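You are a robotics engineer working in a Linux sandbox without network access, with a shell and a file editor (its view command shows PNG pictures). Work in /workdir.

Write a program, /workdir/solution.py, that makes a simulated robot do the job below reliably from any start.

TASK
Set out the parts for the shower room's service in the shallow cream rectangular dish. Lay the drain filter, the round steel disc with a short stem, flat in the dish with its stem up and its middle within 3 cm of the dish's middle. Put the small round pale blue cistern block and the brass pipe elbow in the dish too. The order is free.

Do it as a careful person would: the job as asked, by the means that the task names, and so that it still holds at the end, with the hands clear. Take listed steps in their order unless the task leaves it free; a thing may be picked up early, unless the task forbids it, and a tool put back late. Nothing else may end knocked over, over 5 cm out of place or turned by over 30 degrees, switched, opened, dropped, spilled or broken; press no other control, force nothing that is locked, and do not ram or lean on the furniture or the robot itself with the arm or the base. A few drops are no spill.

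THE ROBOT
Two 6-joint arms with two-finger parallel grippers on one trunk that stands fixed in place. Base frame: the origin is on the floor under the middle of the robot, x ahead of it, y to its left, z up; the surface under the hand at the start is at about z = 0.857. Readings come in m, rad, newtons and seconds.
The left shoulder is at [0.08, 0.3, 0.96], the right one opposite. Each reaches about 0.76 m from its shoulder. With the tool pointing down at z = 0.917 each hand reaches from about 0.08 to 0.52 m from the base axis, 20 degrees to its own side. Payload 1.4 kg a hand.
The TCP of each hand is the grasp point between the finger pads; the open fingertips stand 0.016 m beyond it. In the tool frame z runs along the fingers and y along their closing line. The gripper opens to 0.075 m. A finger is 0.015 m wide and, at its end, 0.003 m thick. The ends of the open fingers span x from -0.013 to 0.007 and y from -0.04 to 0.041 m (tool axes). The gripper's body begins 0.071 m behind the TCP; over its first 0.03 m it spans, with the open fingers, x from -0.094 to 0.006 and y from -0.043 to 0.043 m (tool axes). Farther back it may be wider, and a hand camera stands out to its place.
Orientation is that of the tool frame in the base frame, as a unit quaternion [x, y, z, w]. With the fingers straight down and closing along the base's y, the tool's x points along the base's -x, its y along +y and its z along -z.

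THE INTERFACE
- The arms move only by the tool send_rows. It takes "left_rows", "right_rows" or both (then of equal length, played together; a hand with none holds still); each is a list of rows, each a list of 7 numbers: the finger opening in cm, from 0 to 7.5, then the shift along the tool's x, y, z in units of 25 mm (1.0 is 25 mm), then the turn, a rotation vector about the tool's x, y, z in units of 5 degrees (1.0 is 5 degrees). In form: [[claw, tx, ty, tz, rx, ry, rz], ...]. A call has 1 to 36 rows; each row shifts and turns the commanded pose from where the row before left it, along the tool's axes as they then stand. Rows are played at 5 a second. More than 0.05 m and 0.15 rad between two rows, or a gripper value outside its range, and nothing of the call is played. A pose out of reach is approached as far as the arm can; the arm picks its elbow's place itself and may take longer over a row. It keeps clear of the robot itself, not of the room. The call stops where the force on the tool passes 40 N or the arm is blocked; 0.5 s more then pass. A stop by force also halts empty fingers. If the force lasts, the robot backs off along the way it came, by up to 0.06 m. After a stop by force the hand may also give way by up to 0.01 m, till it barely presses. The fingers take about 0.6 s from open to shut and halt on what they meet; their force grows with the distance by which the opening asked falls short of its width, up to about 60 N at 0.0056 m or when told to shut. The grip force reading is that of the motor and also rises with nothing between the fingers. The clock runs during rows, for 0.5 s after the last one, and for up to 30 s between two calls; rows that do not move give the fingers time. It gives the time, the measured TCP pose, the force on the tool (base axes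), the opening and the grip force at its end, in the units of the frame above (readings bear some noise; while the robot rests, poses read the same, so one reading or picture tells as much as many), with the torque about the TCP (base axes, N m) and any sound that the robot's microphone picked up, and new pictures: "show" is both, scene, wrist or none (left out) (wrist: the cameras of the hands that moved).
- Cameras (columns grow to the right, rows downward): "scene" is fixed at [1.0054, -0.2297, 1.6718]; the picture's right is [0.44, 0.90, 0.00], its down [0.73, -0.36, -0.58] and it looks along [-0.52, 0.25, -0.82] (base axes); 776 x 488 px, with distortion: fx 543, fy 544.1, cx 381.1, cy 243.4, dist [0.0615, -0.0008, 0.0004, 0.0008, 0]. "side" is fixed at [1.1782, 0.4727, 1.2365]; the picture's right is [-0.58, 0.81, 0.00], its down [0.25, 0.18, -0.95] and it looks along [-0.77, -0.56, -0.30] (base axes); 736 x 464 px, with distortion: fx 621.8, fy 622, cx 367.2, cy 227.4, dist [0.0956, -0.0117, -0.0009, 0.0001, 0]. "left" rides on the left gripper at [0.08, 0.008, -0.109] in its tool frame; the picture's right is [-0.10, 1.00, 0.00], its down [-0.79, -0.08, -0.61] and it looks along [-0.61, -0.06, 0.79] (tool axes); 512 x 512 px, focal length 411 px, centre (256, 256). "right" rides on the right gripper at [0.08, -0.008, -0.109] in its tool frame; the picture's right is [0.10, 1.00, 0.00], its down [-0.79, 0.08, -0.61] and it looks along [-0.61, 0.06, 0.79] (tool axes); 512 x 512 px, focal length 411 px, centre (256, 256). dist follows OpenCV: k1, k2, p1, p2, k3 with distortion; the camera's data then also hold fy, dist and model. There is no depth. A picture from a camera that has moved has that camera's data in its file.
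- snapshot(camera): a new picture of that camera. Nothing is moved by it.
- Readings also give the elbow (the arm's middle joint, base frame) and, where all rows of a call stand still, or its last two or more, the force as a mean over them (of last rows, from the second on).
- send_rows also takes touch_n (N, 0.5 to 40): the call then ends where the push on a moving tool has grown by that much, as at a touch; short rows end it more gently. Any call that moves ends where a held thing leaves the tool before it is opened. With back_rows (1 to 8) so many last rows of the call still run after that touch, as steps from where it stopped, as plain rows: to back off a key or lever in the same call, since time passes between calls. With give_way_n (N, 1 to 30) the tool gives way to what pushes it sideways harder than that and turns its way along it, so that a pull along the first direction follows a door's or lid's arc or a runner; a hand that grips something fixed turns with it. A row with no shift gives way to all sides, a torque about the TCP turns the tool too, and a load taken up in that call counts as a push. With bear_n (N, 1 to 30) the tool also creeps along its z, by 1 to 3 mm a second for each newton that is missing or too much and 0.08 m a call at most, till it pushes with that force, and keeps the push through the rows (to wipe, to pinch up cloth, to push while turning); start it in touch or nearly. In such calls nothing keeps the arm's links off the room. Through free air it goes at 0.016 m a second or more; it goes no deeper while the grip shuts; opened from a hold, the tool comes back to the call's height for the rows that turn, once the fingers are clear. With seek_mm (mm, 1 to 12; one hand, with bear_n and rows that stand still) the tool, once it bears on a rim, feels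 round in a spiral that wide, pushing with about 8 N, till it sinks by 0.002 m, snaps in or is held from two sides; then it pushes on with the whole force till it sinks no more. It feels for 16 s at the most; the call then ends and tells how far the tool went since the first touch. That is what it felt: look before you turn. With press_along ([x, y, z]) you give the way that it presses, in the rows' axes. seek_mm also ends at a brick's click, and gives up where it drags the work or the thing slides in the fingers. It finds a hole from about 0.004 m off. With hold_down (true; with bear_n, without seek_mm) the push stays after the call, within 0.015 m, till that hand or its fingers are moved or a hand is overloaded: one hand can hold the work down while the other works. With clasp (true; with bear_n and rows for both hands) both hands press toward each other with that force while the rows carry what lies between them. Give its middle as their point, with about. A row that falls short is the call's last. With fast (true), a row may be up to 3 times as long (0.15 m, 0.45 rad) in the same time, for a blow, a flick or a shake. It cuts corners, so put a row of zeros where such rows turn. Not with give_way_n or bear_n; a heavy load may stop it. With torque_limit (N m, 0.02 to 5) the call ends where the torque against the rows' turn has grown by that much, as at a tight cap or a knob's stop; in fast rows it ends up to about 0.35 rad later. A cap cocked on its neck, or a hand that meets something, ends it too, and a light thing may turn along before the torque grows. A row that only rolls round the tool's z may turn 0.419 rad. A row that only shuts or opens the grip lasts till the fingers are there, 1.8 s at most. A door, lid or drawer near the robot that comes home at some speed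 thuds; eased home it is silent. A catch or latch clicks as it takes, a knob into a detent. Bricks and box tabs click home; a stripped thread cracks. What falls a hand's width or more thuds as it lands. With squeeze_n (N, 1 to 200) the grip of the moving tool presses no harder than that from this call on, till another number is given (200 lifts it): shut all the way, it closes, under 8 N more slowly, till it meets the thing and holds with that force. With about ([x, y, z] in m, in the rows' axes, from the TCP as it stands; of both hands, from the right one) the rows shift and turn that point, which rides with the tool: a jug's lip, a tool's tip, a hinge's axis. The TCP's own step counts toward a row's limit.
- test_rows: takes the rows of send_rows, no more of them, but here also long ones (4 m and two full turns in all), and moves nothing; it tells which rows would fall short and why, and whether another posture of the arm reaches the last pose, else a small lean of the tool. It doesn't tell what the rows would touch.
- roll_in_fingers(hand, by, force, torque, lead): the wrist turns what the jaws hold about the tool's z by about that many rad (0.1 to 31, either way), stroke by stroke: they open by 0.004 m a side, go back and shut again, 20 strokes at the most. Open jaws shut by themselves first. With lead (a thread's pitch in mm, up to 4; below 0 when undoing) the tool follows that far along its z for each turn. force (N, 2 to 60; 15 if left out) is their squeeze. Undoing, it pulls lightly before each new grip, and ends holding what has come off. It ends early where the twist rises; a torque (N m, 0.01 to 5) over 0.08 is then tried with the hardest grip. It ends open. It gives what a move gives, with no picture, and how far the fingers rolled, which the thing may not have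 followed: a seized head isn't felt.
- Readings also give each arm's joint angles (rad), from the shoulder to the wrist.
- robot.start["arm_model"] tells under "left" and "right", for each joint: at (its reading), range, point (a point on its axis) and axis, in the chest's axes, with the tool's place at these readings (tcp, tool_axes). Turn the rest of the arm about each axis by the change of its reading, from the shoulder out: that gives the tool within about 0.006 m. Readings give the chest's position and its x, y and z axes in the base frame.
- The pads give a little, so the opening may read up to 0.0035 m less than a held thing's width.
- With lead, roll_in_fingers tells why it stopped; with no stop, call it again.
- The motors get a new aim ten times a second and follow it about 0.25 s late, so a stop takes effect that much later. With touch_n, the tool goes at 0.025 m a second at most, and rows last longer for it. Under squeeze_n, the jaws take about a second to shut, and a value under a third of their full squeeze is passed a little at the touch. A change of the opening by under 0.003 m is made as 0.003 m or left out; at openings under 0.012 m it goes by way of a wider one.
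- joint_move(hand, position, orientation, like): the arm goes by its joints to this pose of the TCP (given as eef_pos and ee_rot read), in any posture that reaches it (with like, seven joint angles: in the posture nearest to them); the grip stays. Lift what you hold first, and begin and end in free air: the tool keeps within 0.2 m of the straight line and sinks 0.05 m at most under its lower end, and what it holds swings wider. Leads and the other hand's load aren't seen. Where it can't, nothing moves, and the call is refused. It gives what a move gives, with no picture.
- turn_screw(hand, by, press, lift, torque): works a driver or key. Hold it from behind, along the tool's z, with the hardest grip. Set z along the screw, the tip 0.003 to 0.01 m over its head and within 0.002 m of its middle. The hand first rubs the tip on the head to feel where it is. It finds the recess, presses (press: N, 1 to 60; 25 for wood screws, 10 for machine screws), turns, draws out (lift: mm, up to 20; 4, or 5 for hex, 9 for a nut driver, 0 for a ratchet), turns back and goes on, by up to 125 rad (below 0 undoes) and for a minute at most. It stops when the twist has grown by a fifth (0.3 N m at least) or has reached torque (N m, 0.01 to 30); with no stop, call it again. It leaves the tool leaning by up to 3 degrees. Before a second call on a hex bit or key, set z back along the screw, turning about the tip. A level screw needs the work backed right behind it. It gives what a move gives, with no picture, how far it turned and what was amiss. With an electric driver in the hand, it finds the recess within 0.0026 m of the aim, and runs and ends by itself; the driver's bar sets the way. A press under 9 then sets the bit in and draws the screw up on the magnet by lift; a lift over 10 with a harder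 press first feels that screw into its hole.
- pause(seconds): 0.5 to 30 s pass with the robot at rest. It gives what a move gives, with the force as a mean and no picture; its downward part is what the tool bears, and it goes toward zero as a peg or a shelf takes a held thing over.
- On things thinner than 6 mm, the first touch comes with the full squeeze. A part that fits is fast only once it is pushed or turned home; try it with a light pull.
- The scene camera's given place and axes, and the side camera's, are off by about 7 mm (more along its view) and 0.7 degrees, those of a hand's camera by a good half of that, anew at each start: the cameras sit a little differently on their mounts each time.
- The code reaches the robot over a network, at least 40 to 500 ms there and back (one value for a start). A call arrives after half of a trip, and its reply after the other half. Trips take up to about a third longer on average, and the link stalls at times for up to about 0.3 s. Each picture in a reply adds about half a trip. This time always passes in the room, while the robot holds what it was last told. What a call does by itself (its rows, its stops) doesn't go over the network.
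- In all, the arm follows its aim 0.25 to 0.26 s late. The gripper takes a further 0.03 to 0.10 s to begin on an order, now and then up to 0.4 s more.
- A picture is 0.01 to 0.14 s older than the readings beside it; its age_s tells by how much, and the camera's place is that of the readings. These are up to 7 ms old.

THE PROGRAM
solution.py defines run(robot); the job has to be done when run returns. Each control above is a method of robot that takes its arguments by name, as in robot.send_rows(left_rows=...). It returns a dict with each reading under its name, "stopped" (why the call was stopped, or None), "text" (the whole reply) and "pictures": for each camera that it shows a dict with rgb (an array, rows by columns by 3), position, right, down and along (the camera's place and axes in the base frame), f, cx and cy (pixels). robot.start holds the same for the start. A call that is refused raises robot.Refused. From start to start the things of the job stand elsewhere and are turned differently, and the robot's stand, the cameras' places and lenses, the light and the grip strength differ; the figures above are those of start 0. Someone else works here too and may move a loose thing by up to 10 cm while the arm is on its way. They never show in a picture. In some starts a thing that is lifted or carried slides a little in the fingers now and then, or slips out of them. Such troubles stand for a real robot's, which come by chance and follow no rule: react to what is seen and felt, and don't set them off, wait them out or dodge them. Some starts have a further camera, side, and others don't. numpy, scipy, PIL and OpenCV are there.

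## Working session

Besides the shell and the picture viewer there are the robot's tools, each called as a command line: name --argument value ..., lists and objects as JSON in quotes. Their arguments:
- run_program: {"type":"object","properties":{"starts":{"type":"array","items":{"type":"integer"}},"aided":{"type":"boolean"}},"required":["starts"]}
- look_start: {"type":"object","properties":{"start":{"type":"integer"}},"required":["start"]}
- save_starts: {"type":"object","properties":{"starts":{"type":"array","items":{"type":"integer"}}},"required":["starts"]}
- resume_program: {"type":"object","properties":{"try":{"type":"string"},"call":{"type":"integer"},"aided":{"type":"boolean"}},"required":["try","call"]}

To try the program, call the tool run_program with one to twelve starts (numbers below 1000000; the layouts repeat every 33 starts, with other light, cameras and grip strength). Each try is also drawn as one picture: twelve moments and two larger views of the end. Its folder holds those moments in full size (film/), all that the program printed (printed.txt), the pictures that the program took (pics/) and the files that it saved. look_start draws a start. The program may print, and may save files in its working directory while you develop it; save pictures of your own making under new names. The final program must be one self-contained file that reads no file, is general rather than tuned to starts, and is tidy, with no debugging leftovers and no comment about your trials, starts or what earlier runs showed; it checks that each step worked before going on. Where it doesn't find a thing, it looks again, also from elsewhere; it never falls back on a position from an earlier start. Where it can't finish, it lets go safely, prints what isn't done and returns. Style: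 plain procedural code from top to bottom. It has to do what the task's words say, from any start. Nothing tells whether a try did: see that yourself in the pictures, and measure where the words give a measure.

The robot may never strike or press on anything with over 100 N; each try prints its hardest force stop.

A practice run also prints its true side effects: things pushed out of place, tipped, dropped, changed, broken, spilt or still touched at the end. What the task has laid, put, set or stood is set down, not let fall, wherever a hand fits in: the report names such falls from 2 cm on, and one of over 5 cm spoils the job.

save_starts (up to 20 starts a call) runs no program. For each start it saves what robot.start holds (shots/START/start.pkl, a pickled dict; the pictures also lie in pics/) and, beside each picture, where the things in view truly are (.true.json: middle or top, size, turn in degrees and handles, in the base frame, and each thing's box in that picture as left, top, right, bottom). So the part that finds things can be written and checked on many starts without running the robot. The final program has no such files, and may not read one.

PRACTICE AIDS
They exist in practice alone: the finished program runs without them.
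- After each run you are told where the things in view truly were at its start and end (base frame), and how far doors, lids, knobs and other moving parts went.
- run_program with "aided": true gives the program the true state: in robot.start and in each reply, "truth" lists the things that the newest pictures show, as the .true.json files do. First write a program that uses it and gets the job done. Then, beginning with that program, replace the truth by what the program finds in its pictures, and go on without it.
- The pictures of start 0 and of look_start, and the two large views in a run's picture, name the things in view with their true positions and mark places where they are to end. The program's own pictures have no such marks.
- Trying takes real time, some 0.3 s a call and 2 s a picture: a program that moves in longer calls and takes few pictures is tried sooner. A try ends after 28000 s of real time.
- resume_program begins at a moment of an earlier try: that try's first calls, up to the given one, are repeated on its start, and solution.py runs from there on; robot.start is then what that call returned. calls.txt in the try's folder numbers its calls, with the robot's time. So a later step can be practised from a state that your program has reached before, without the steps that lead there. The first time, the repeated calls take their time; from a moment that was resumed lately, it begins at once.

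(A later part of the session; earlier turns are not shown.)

```bash
cd /workdir && ls && wc -l src/* && cat src/a_vision.py src/b_find.py
```

```text
pics
runs
shots
solution.py
src
start0
tools
view
  382 src/a_vision.py
  208 src/b_find.py
  217 src/c_arm.py
  160 src/d_plan.py
  283 src/e_job.py
 1250 total
import cv2
import numpy as np
from scipy.spatial.transform import Rotation
from dev import *  #DEV

UP = np.array([0.0, 0.0, 1.0])

SHOULDER = {"left": np.array([0.06, 0.3, 0.96]), "right": np.array([0.06, -0.3, 0.96])}
SHOULDER_OUT, UPPER_ARM, FOREARM, WRIST_LINK = 0.02, 0.264, 0.2522, 0.074
STRETCHED = 0.5145
WRIST_IN_TOOL = np.array([-0.044, 0.0, -0.1663])
JOINT_RANGE = np.array([[-2.4, -1.4, 0.14, -1.26, -1.45, -1.88], [2.4, 2.0, 2.7, 1.72, 1.45, 1.88]])
FRICTION_LAG = np.array([0.0035, 0.011, 0.007, 0.005, 0.003, 0.003])
WIDE_OPEN = 0.075
FINGER_PLATE = np.array([(0.007, -0.055), (0.007, 0.016), (-0.006, 0.016), (-0.055, -0.03), (-0.094, -0.047)])
FINGER_THICKNESS = ((-0.05, -0.036, -0.012, 0.016), (0.028, 0.018, 0.008, 0.003))
TABLE_GUESS = 0.857
PARTS = ("filter", "elbow", "block")
RANGE = 0.86
GRIP_FORCE = 30
CARRY_HEIGHT = 0.035
DRAG_LENGTH = 0.06
DRAG_PRESS = 0.006
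TOO_COSTLY = 10
MOST_ATTEMPTS = 12
VIEW_SWINGS = (0, 0.35, -0.35)
GRID_LOW, GRID_HIGH, CELL = (-0.3, -1.2), (1.0, 1.2), 0.003

# ---------------------------------------------------------------- shapes (m)

# The parts are made of cylinders (end, end, radius).
CYLINDERS = {
    "filter": [((0, 0, 0), (0, 0, 0.002), 0.0366), ((0, 0, 0.0095), (0, 0, 0.029), 0.006)],
    "block": [((0, 0, -0.0101), (0, 0, 0.0101), 0.0166), ((0, 0, -0.012), (0, 0, 0.012), 0.0153)],
    "elbow": [
        ((-0.009, -0.009, -0.0103), (-0.009, -0.009, 0.0103), 0.0088),
        ((-0.009, -0.009, 0), (0.011, -0.009, 0), 0.0087),
        ((-0.009, -0.009, 0), (-0.009, 0.011, 0), 0.0087),
        ((0.011, -0.009, 0), (0.021, -0.009, 0), 0.0098),
        ((-0.009, 0.011, 0), (-0.009, 0.021, 0), 0.0098),
    ],
}
DISH_HALF = np.array([0.120, 0.075])
DISH_CORNER = 0.014
DISH_TAPER = 0.002
DISH_WALL = 0.004
DISH_FLOOR = 0.0045
RADIUS = {"dish": 0.14, "filter": 0.037, "block": 0.017, "elbow": 0.028}
HEIGHT = {"dish": 0.020, "filter": 0.030, "block": 0.024, "elbow": 0.021}
CROWN = {"filter": (0, 0, 0.029), "block": (0, 0, 0), "elbow": (-0.009, -0.009, 0)}
GRIP_WIDTH = {"filter": (0.006, 0.018), "block": (0.018, 0.04), "elbow": (0.012, 0.064)}
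CLUTTER_HEIGHT = 0.03

# Ways to grip the elbow: the closing line's angle (degrees), its middle (x, y), the width there, and a cost.
ELBOW_GRIPS = [
    (0, 0.001, -0.007, 0.040, 0.0), (90, -0.007, 0.001, 0.040, 0.0),
    (15, 0.002, -0.0055, 0.042, 0.3), (75, -0.0055, 0.002, 0.042, 0.3),
    (-12, 0.001, -0.008, 0.044, 0.4), (102, -0.008, 0.001, 0.044, 0.4),
    (45, -0.003, -0.003, 0.040, 0.6), (135, 0.001, 0.001, 0.057, 1.0)]

# The least match that counts as a find, and the range of each part's colour less the counter's.
MATCH = {"dish": 0.55, "filter": 0.5, "block": 0.57, "elbow": 0.31}
CLOSE_MATCH = {"dish": 0.4, "filter": 0.42, "block": 0.49, "elbow": 0.33}
ASKEW_DOUBT = 0.1
COLOUR = {
    "filter": ((-0.7, -0.6, -0.75), (0.4, 0.3, -0.1)),
    "block": ((-0.2, -0.9, -1.3), (0.7, 0.1, -0.35)),
    "elbow": ((-0.9, -0.3, 0.1), (-0.1, 0.9, 1.1)),
}

PALE = np.float32([0.3, -1, 0])

# A finger's outline as the hand camera sees it (tool axes, y counted from the pad).
FINGER_OUTLINE = np.array([
    (-0.040, 0.0030, -0.018), (-0.022, 0.0014, 0.0), (-0.006, 0.0006, 0.016), (0.007, 0.0003, 0.016),
    (0.007, 0.0029, 0.016), (0.007, 0.0057, 0.0), (0.007, 0.0080, -0.012), (0.007, 0.0131, -0.024),
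    (0.007, 0.0181, -0.036)])


# ---------------------------------------------------------------- geometry

def unit(v):
    return v / np.maximum(np.linalg.norm(v, axis=-1, keepdims=True), 1e-12)


def turn(rotvec):
    return Rotation.from_rotvec(rotvec).as_matrix()


def turn_between(a, b):
    """Rotation vector, in the axes of a, that leads from orientation a to b."""
    return Rotation.from_matrix(a.T @ b).as_rotvec()


def about(axis, angle):
    return turn(np.multiply.outer(angle, np.eye(3)[axis]))


def heading(v):
    return np.arctan2(v[..., 1], v[..., 0])


def level(azimuth):
    return np.stack([np.cos(azimuth), np.sin(azimuth), 0 * azimuth], axis=-1)


def wrapped(angle):
    return (angle + np.pi) % (2 * np.pi) - np.pi


def combinations(*choices):
    return [grid.ravel() for grid in np.meshgrid(*choices, indexing="ij")]


def ring(count):
    return level((np.arange(count) + 0.5) * 2 * np.pi / count)


def along_polyline(corners, step):
    """Evenly spaced points on a polyline, and its direction at each."""
    lengths = np.linalg.norm(np.diff(corners, axis=0), axis=1)
    marks = np.r_[0, np.cumsum(lengths)]
    s = np.arange(step / 2, marks[-1], step)
    piece = np.searchsorted(marks, s) - 1
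    direction = unit(np.diff(corners, axis=0))[piece]
    return corners[piece] + (s - marks[piece])[:, None] * direction, direction


def dish_outline(step):
    corners = ring(24) * DISH_CORNER + np.sign(ring(24)) * np.r_[DISH_HALF - DISH_CORNER, 0]
    return along_polyline(np.r_[corners, corners[:1]], step)


def dish_distance(dish, points):
    """Level distance from the dish's outer edge; negative inside."""
    corner = np.abs((points - dish[0]) @ dish[1][:, :2]) - (DISH_HALF - DISH_CORNER)
    return np.linalg.norm(np.maximum(corner, 0), axis=-1) + np.minimum(corner.max(axis=-1), 0) - DISH_CORNER


def hulls(name):
    """Point sets whose convex hulls make up a shape (own frame)."""
    if name == "dish":
        outline = dish_outline(0.01)[0]
        return [np.r_[outline, outline + UP * HEIGHT["dish"]]]
    pieces = []
    for a, b, radius in CYLINDERS[name]:
        spokes = radius * np.roll(ring(20), np.argmax(np.subtract(b, a)) + 1, axis=1)
        pieces.append(np.r_[a + spokes, b + spokes])
    return pieces


def underside(name, rot):
    """How far a shape, so turned, reaches below its origin."""
    return -np.min(rot[..., 2, :] @ np.vstack(hulls(name)).T, axis=-1)


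def inside_cylinder(points, cylinder):
    a, b, radius = map(np.array, cylinder)
    s = (points - a) @ unit(b - a)
    off_axis = np.sum((points - a) ** 2, axis=-1) - s ** 2
    return (s > 0) & (s < np.linalg.norm(b - a)) & (off_axis < radius ** 2)


def cylinder_edges(cylinder, eye, step):
    """The rims and flanks of a cylinder that face the eye: points and directions."""
    a, b, radius = map(np.array, cylinder)
    axis = unit(b - a)
    side = unit(np.cross(axis, eye - a))
    front = np.cross(side, axis)
    spokes = ring(int(2 * np.pi * radius / step)) @ np.array([front, side, axis])
    edges = []
    for end, outward in ((a, -axis), (b, axis)):
        rim = end + radius * spokes
        seen = (np.sum((eye - rim) * spokes, axis=1) > 0) | ((eye - end) @ outward > 0)
        edges.append((rim[seen], np.cross(axis, spokes[seen])))
    lean = min(1.0, radius / max((eye - a) @ front, 1e-6))
    for sign in (-1, 1):
        flank = radius * (lean * front + sign * np.sqrt(1 - lean ** 2) * side)
        edges.append(along_polyline(np.array([a, b]) + flank, step))
    return map(np.vstack, zip(*edges))


def visible_edges(name, eye):
    """Points and directions of the edges of a shape, seen from eye (all in its own frame).

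    "rim" is the dish's pale top alone; its edges run so that the pale side is on their left."""
    if name == "fingers":
        points, direction = along_polyline(FINGER_OUTLINE + [0, 0.0375, 0], 0.001)
        return np.r_[points, points * [1, -1, 1]], np.r_[direction, direction * [1, -1, 1]]
    if name in ("dish", "rim"):
        points, direction = dish_outline(0.005)
        outward = np.cross(direction, UP)
        near = np.sum((eye - points) * outward, axis=1) > 0
        top = points + UP * HEIGHT["dish"]
        if name == "rim":
            return np.r_[top - 0.0005 * outward, (top - DISH_WALL * outward)[~near]], np.r_[direction, -direction[~near]]
        top -= DISH_WALL / 2 * outward * near[:, None]
        return np.r_[top, (points - DISH_TAPER * outward)[near]], np.r_[direction, direction[near]]
    edges = []
    for cylinder in CYLINDERS[name]:
        points, direction = cylinder_edges(cylinder, eye, 0.0016)
        rays = points[:, None] + np.arange(0.0005, 0.05, 0.002)[:, None] * unit(eye - points)[:, None]
        seen = np.ones(len(points), bool)
        for other in CYLINDERS[name]:
            if other is not cylinder:
                seen &= ~inside_cylinder(rays, other).any(axis=1)
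        edges.append((points[seen], direction[seen]))
    return tuple(map(np.vstack, zip(*edges)))


# ---------------------------------------------------------------- cameras

def contrast_image(rgb):
    """Log brightness and two log colour ratios, weighted so that colour edges outweigh shadows."""
    r, g, b = cv2.split(np.log(cv2.GaussianBlur(np.float32(rgb), (0, 0), 0.7) + 25))
    return cv2.merge([(r + g + b) / 3, 3 * (r - g), 2 * ((r + g) / 2 - b)])


def hue_of(colour):
    """A measure of yellow against orange that shadows leave alone."""
    return colour[..., 2] - 0.8 * colour[..., 1]


def camera_of(picture):
    axes = Rotation.from_matrix(np.array([picture[k] for k in ("right", "down", "along")]).T)
    contrast = contrast_image(picture["rgb"])
    return {
        "rgb": np.ascontiguousarray(picture["rgb"], np.uint8),  #DEV
        "contrast": contrast,
        "size": contrast.shape[:2],
        "clear": np.ones(contrast.shape[:2], np.float32),
        "pos": np.array(picture["position"], float),
        "rot": axes.as_matrix(),
        "focal": np.array([picture["f"], picture.get("fy", picture["f"])], float),
        "centre": np.array([picture["cx"], picture["cy"]], float),
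        "dist": np.array(picture.get("dist", np.zeros(5)), float),
    }


def project(cam, points):
    local = (points - cam["pos"]) @ cam["rot"]
    depth = np.maximum(local[..., 2], 1e-3)
    x, y = np.clip(local[..., 0] / depth, -2, 2), np.clip(local[..., 1] / depth, -2, 2)
    k1, k2, p1, p2, k3 = cam["dist"]
    r = x * x + y * y
    gain = 1 + r * (k1 + r * (k2 + r * k3))
    bent = [x * gain + 2 * p1 * x * y + p2 * (r + 2 * x * x), y * gain + p1 * (r + 2 * y * y) + 2 * p2 * x * y]
    return np.stack(bent, axis=-1) * cam["focal"] + cam["centre"]


def sample(image, pixels, border=cv2.BORDER_REPLICATE):
    """Image values at an array of pixel positions."""
    grid = np.float32(pixels if pixels.ndim == 3 else pixels[None])
    values = cv2.remap(image, grid, None, cv2.INTER_LINEAR, borderMode=border)
    return values if pixels.ndim == 3 else values[0]


def outline_in(cam, name, pos, rot):
    """A shape's visible edge points (own frame), with their pixels and pixel normals."""
    points, direction = visible_edges(name, (cam["pos"] - pos) @ rot)
    pixels = project(cam, pos + points @ rot.T)
    tangent = unit(project(cam, pos + (points + 1e-4 * direction) @ rot.T) - pixels)
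    return points, pixels, tangent[:, ::-1] * [1, -1]


def edge_strength(name, step):
    """How strongly a step in colour speaks for a shape's edge."""
    return step @ PALE if name == "rim" else np.linalg.norm(step, axis=-1)


def edge_match(cam, name, pos, rot):
    """How sharply the picture changes across the edges of a placed shape: 1 at best."""
    _, pixels, normal = outline_in(cam, name, pos, rot)
    step = edge_strength(name, sample(cam["contrast"], pixels + normal) - sample(cam["contrast"], pixels - normal))
    return np.mean(sample(cam["clear"], pixels, cv2.BORDER_CONSTANT) * step / np.hypot(step, 0.15))


def refine(cam, name, pos, rot, loose_pos, loose_rot, reaches):
    """Pull a shape's edges onto the picture's edges, searching so many pixels in each round.

    loose_pos and loose_rot are the expected errors of the given pose, per base axis."""
    def placed(change, points):
        return project(cam, pos + change[:3] + points @ (turn(change[3:]) @ rot).T)

    change = np.zeros(6)
    prior = np.diag(1 / np.r_[loose_pos, loose_rot] ** 2)
    for reach in reaches:
        points, pixels, normal = outline_in(cam, name, pos + change[:3], turn(change[3:]) @ rot)
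        steps = np.arange(-reach - 0.5, reach + 0.6, 0.25)
        lines = pixels[:, None] + steps[:, None] * normal[:, None]
        sideways = (normal[:, ::-1] * [1, -1])[:, None]
        profile = sum(sample(cam["contrast"], lines + k * sideways) for k in (-1, 0, 1)) / 3
        slope = np.maximum(edge_strength(name, profile[:, 4:] - profile[:, :-4]), 0)
        best = np.argmax(slope * np.exp(-(steps[2:-2] / reach) ** 2 / 4), axis=1)
        offset, strength = steps[2:-2][best], slope.max(axis=1)
        trust = sample(cam["clear"], pixels, cv2.BORDER_CONSTANT) * strength ** 2 / (strength ** 2 + 0.05 ** 2)
        trust = trust * (np.abs(offset) < reach)
        jacobian = np.array([np.sum((placed(change + 1e-5 * e, points) - pixels) * normal, axis=1)
                             for e in np.eye(6)]).T / 1e-5
        step = np.zeros(6)
        for _ in range(4):
            weight = 0.3 * trust / (1 + ((offset - jacobian @ step) / (0.3 * reach)) ** 2)
            step = np.linalg.solve((jacobian.T * weight) @ jacobian + prior,
                                   (jacobian.T * weight) @ offset - prior @ change)
        change += step
    return pos + change[:3], turn(change[3:]) @ rot


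def silhouette(cam, name, pos, rot):
    mask = np.zeros(cam["size"], np.uint8)
    for points in hulls(name):
        pixels = np.round(project(cam, pos + points @ rot.T)).astype(np.int32)
        cv2.fillConvexPoly(mask, cv2.convexHull(pixels), 1)
    return mask


def disc(radius):
    return cv2.getStructuringElement(cv2.MORPH_ELLIPSE, (2 * radius + 1, 2 * radius + 1))


def aimed_camera(eye, point, half, scale):
    """An ideal camera aimed at point, where a pixel measures scale; its picture is 2 half + 1 pixels wide."""
    along = unit(point - eye)
    right = unit(np.cross(along, UP))
    return {"pos": eye, "rot": np.c_[right, np.cross(along, right), along], "dist": np.zeros(5),
            "focal": np.linalg.norm(point - eye) / scale, "centre": half, "size": (2 * half + 1, 2 * half + 1)}


def seen_features(cam, view, name):
    """The picture redrawn for an aimed camera: two layers of edge direction and, for the elbow, one of brass."""
    v, u = (np.indices(view["size"]) - view["centre"]) / view["focal"]
    pixels = project(cam, cam["pos"] + np.dstack([u, v, np.ones_like(u)]) @ view["rot"].T)
    blur = max(0.3, 0.6 * cam["focal"][0] / view["focal"])
    image = sample(cv2.GaussianBlur(cam["contrast"], (0, 0), blur), pixels)
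    shown = sample(cam["clear"], pixels, cv2.BORDER_CONSTANT)
    gx, gy = cv2.Sobel(image, -1, 1, 0) / 8, cv2.Sobel(image, -1, 0, 1) / 8
    xx, yy, xy = (gx * gx).sum(axis=2), (gy * gy).sum(axis=2), (gx * gy).sum(axis=2)
    gain = shown / (xx + yy + 0.05 ** 2)
    layers = [(xx - yy) * gain, 2 * xy * gain]
    if name == "elbow":
        brass = shown * np.clip((hue_of(image) - np.median(hue_of(image)) - 0.1) / 0.2, 0, 1)
        layers.append(cv2.morphologyEx(brass, cv2.MORPH_CLOSE, disc(4)))
    return np.dstack(layers)


def expected_features(view, name, pos, rot):
    """Weights on the layers of seen_features that sum to 1 for a perfect picture of the shape."""
    _, pixels, normal = outline_in(view, name, pos, rot)
    column, row = np.clip(np.round(pixels).astype(int), 0, 2 * view["centre"]).T
    x, y = normal.T
    weights = np.zeros((*view["size"], 2), np.float32)
    np.add.at(weights, (row, column), np.c_[x * x - y * y, 2 * x * y] / len(x))
    if name != "elbow":
        return weights
    inside = silhouette(view, name, pos, rot)
    around = cv2.dilate(inside, disc(6)) - inside
    return np.float32(np.dstack([weights, inside / inside.sum() - around / around.sum()]) / 2)


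def search(cam, name, pos, rots, radius, depths=(1.0,)):
    """The best match within radius of pos, among the given turns and depth ratios: score and pose."""
    scale, size = (0.0011, RADIUS[name] + 0.012) if name in PARTS else (0.002, 0.175)
    half = int(size / min(depths) / scale)
    slack = int(radius / scale)
    view = aimed_camera(cam["pos"], pos, half + slack, scale)
    seen = seen_features(cam, view, name)
    best = (-np.inf, pos, rots[0])
    for rot in rots:
        for depth in depths:
            expected = expected_features(aimed_camera(cam["pos"], pos, half, scale * depth), name, pos, rot)
            _, score, _, corner = cv2.minMaxLoc(cv2.matchTemplate(seen, expected, cv2.TM_CCORR))
            if score > best[0]:
                local = np.r_[np.subtract(corner, slack), view["focal"]] * scale * depth
                best = (score, cam["pos"] + view["rot"] @ local, rot)
    return best


def match(cam, name, pos, rot):
    """How well the unhidden part of a placed shape fits the picture: 0 by chance, 1 at best."""
    pixels = outline_in(cam, name, pos, rot)[1]
    hidden = sample(1 - cam["clear"], pixels, cv2.BORDER_CONSTANT).mean()
    return search(cam, name, pos, [rot], 0.0)[0] / max(1 - hidden, 0.7)
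from a_vision import *  #DEV


# ---------------------------------------------------------------- finding things in a picture

def yawed(degrees, rot=np.eye(3)):
    return turn(np.outer(np.radians(degrees), UP)) @ rot


def resting_turns(name):
    """The ways a part can lie on a level surface."""
    if name == "block":
        return [np.eye(3), *yawed(np.arange(0, 180, 15), turn([0, np.pi / 2, 0]))]
    return yawed(np.arange(0, 360, 12 if name == "elbow" else 360))


def askew_turns(name):
    """The ways a part can lean on something."""
    count, lowest = {"filter": (50, 0.6), "block": (70, 0), "elbow": (30, 0)}[name]
    tilts = np.arccos(np.linspace(1, lowest, count))[:, None] * level(2.4 * np.arange(count))
    return (turn(tilts)[:, None] @ yawed(np.arange(0, 360, 24 if name == "elbow" else 360))).reshape(-1, 3, 3)


def onto_height(cam, pos, z):
    """The point at height z on the camera's ray through pos."""
    return cam["pos"] + (pos - cam["pos"]) * (z - cam["pos"][2]) / (pos[2] - cam["pos"][2])


def floor_at(dish, pos):
    return dish[0][2] + DISH_FLOOR * (dish_distance(dish, pos) < 0)


def table_grid(height):
    x, y = np.mgrid[GRID_LOW[0]:GRID_HIGH[0]:CELL, GRID_LOW[1]:GRID_HIGH[1]:CELL]
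    return np.dstack([x, y, np.full(x.shape, height)])


def ring_mean(image, inner, outer):
    count = int(outer / CELL) + 1
    distance = np.hypot(*np.mgrid[-count:count + 1, -count:count + 1]) * CELL
    kernel = np.float32((distance >= inner) & (distance <= outer))
    return cv2.filter2D(image, -1, kernel / kernel.sum())


def likely_places(cam, name, table_z, count):
    """Places within the arms' range whose colours stand out the way the thing's do."""
    grid = table_grid(table_z + HEIGHT[name] / 3)
    pixels = project(cam, grid)
    bright, red, yellow = cv2.split(sample(cam["contrast"], pixels))
    shown = sample(cam["clear"], pixels, cv2.BORDER_CONSTANT) > 0.5
    if name == "dish":
        tone = 2 * bright - yellow
        response = ring_mean(np.where(shown, tone, np.median(tone)), 0, 0.065)
    else:
        tone = yellow - 0.8 * red - 0.3 * bright if name == "elbow" else -yellow
        size = RADIUS[name]
        response = ring_mean(tone, 0, 0.7 * size) - ring_mean(tone, size + 0.008, size + 0.018)
    distance = np.min([np.linalg.norm(grid[..., :2] - base[:2], axis=2) for base in SHOULDER.values()], axis=0)
    response[(distance > RANGE) | ~shown] = -np.inf
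    places = []
    while len(places) < count and np.isfinite(response.max()):
        row, column = np.unravel_index(np.argmax(response), response.shape)
        places.append(np.r_[grid[row, column, :2], table_z + underside(name, np.eye(3))])
        cv2.circle(response, (int(column), int(row)), int(np.clip(RADIUS[name], 0.03, 0.08) / CELL), -np.inf, -1)
    return places


def find_dish(cam, table_z, loose_z):
    """The dish's pose anywhere in a picture, or None."""
    best = (MATCH["dish"], None)
    for pos in likely_places(cam, "dish", table_z, 10):
        _, pos, rot = search(cam, "dish", pos, yawed(np.arange(0, 180, 3)), 0.07, (0.97, 1, 1.03))
        turns = yawed(np.arange(-6, 7, 2), rot)
        _, pos, rot = search(cam, "dish", onto_height(cam, pos, table_z), turns, 0.03, (0.98, 1, 1.02))
        pos, rot = refine(cam, "dish", onto_height(cam, pos, table_z), rot,
                          [0.02, 0.02, loose_z], [1e-5, 1e-5, 0.1], (4, 2, 1.5))
        score = match(cam, "dish", pos, rot)
        if score > best[0]:
            best = (score, (pos, rot))
        if score > 0.7:
            break
    cam["score"] = best[0]  #DEV
    return best[1]


def wood_colour(cam, dish):
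    """The counter's colour: the commonest round the dish, on the side away from the robot."""
    offsets = np.vstack([ring(90) * radius for radius in np.arange(0.15, 0.3, 0.01)])
    pixels = project(cam, dish[0] + offsets[offsets @ unit(dish[0] * [1, 1, 0]) > -0.05])
    colours = sample(cam["contrast"], pixels)[sample(cam["clear"], pixels, cv2.BORDER_CONSTANT) > 0.5]
    return np.median(colours if len(colours) > 50 else cam["contrast"][cam["clear"] > 0], axis=0)


def colour_of(cam, name, pos, rot):
    inside = (silhouette(cam, name, pos, rot) > 0) & (cam["clear"] > 0)
    return np.median(cam["contrast"][inside], axis=0) if inside.sum() > 20 else np.zeros(3)


def yellow_around(cam, pos, wood):
    """The share of a place's surroundings that is yellower than the counter, as on a yellow casing."""
    pixels = project(cam, pos + np.r_[ring(40) * 0.035, ring(40) * 0.048])
    return np.mean(hue_of(sample(cam["contrast"], pixels) - wood) > 0.3)


def find_part(cam, name, dish, ruled_out, askew):
    """A part's pose anywhere in a picture but in the circles (middle, radius) ruled out, or None."""
    wood = wood_colour(cam, dish)
    places = [(pos, 0.02) for pos in likely_places(cam, name, dish[0][2], 14)]
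    places += [(dish[0] + along * dish[1][:, 0] + 0.01 * UP, 0.05) for along in (-0.075, 0, 0.075)]
    if askew:
        places += [(dish[0] + dish[1] @ point + 0.015 * UP, 0.035) for point in dish_outline(0.06)[0]]
    fits = [(*search(cam, name, place, resting_turns(name), radius), place[2]) for place, radius in places]
    best = (MATCH[name] + ASKEW_DOUBT * askew, None)
    cam["all"] = []  #DEV
    for score, pos, rot, height in sorted(fits, key=lambda fit: -fit[0])[:4 if askew and name == "elbow" else None]:
        pos = onto_height(cam, pos, height)
        if score < 0.5 * MATCH[name] or any(np.linalg.norm((pos - spot)[:2]) < size for spot, size in ruled_out):
            continue
        if askew:
            _, pos, rot = search(cam, name, pos, askew_turns(name), 0.02)
        pos = onto_height(cam, pos, floor_at(dish, onto_height(cam, pos, height)) + underside(name, rot))
        pos, rot = refine(cam, name, pos, rot, [0.01, 0.01, 0.001], [0.2] * 3 if askew else [1e-5, 1e-5, 0.2], (2, 1.5))
        score = match(cam, name, pos, rot) - 0.4 * yellow_around(cam, pos, wood)
        colour = colour_of(cam, name, pos, rot) - wood
        cam["all"].append((score, pos, rot, np.all((colour > COLOUR[name][0]) & (colour < COLOUR[name][1])), colour))  #DEV
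        if score > best[0] and np.all((colour > COLOUR[name][0]) & (colour < COLOUR[name][1])):
            best = (score, (pos, rot))
    cam["score"] = best[0]  #DEV
    return best[1]


def find_rim(cam, pos, rot):
    """The dish's exact pose near the given one in a hand camera's picture, or None."""
    best = (-1, None)
    across = unit(np.cross(pos - cam["pos"], UP))
    for pitch, depth in zip(*combinations([-0.05, 0, 0.05], [0.9, 0.95, 1, 1.05, 1.1])):
        _, *rough = search(cam, "dish", pos, yawed([-4, 0, 4], turn(pitch * across) @ rot), 0.06, [depth])
        for reaches in ((24, 16, 12, 8, 5, 3, 2, 2), (9, 7, 5, 3, 2, 2)):
            pose = refine(cam, "rim", *rough, [0.03] * 3, [0.05, 0.05, 0.1], reaches)
            score = edge_match(cam, "rim", *pose)
            if score > best[0]:
                best = (score, pose)
    SHOW(cam, "dish", *best[1], best[0])  #DEV
    return best[1] if best[0] > CLOSE_MATCH["dish"] else None


def fit_near(cam, name, pos, rots, radius, loose_tilt):
    """A part's best match in a hand camera's picture, within about radius of pos: score and pose."""
    _, pos, rot = search(cam, name, pos, rots, radius, (0.86, 0.93, 1, 1.07, 1.14) if len(rots) < 100 else (0.95, 1.05))
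    nudges = np.transpose(combinations(*[[-0.14, 0, 0.14]] * 3)) if loose_tilt > 0.1 else np.outer([-0.04, 0, 0.04], UP)
    for size in (1.5, 0.7):
        _, pos, rot = search(cam, name, pos, turn(size * nudges) @ rot, 0.008, 1 + size * np.array([-0.025, 0, 0.025]))
    span = 0.002 * cam["focal"][0] / np.linalg.norm(pos - cam["pos"])
    pos, rot = refine(cam, name, pos, rot, [0.008] * 3, [loose_tilt, loose_tilt, 0.1], (span, 0.6 * span, 2, 1.5))
    brass = colour_of(cam, name, pos, rot)[2] > 0.72
    score = match(cam, name, pos, rot) * (brass == (name == "elbow"))
    SHOW(cam, name, pos, rot, score)  #DEV
    return score, (pos, rot)


def find_near(cam, name, pos):
    """The pose of a part that lies or leans near pos in a hand camera's picture, or None."""
    score, pose = fit_near(cam, name, pos, resting_turns(name), 0.04, 0.01)
    if 0.2 < score < 0.6:
        askew_score, askew_pose = fit_near(cam, name, pos, askew_turns(name), 0.04, 0.2)
        if askew_score > max(score, CLOSE_MATCH[name]) + ASKEW_DOUBT:
            return askew_pose
    return pose if score > CLOSE_MATCH[name] else None


def find_in_dish(cam, name, dish):
    """A part's pose on the dish's floor in a hand camera's picture, or None. The part is then blanked."""
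    x, y = combinations([-0.08, -0.027, 0.027, 0.08], [-0.03, 0.03])
    floor = dish[0][2] + DISH_FLOOR
    places = dish[0] + np.c_[x, y] @ dish[1].T[:2] + (DISH_FLOOR + underside(name, np.eye(3))) * UP
    fits = sorted((search(cam, name, place, resting_turns(name), 0.035) for place in places), key=lambda fit: -fit[0])
    for _, pos, rot in fits[:4]:
        pos = onto_height(cam, pos, floor + underside(name, rot))
        if dish_distance(dish, pos) < 0:
            score, (pos, rot) = fit_near(cam, name, pos, [rot], 0.01, 0.1 if name == "filter" else 0.01)
            if score > CLOSE_MATCH[name] and abs(pos[2] - underside(name, rot) - floor) < 0.012:
                cam["clear"] *= 1 - cv2.dilate(silhouette(cam, name, pos, rot), disc(3))
                return onto_height(cam, pos, floor + underside(name, rot)), rot
    return None


def map_counter(cam, things):
    """Two maps over the grid: the distance to other things, and to the end of the visible counter."""
    dish = things["dish"]
    grid = table_grid(dish[0][2] + 0.01)
    pixels = project(cam, grid)
    image = sample(cv2.GaussianBlur(cam["contrast"], (0, 0), 1.2), pixels)
    shown = sample(cv2.erode(cam["clear"], disc(18)), pixels, cv2.BORDER_CONSTANT) > 0.99
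    known = sample(cv2.dilate(sum(silhouette(cam, name, *pose) for name, pose in things.items()), disc(5)), pixels) > 0
    off = image - wood_colour(cam, dish)
    wood = np.uint8(shown & (known | (off[..., 0] > -0.3) & (np.abs(off[..., 1:]) < 0.3).all(axis=2)))
    wood = cv2.morphologyEx(cv2.medianBlur(wood, 5), cv2.MORPH_OPEN, disc(6))
    labels = cv2.connectedComponents(wood)[1]
    bare = np.uint8(labels == labels.flat[np.argmin(dish_distance(dish, grid) + (wood == 0))]) & wood
    top = cv2.morphologyEx(bare | ~shown, cv2.MORPH_CLOSE, disc(50))
    slope = np.sqrt((cv2.Sobel(image, -1, 1, 0) ** 2 + cv2.Sobel(image, -1, 0, 1) ** 2).sum(axis=2)) / 8
    edges = np.uint8((slope > 0.09) & shown & ~known) & cv2.erode(top, disc(6))
    clutter = np.zeros_like(wood)
    outlines = cv2.findContours(cv2.morphologyEx(edges, cv2.MORPH_CLOSE, disc(2)),
                                cv2.RETR_EXTERNAL, cv2.CHAIN_APPROX_SIMPLE)[0]
    cv2.drawContours(clutter, outlines, -1, 1, -1)
    clutter = cv2.morphologyEx(clutter, cv2.MORPH_OPEN, disc(2))
    return [cv2.distanceTransform(free, cv2.DIST_L2, 5) * CELL for free in (1 - clutter, bare & (1 - clutter))]
```

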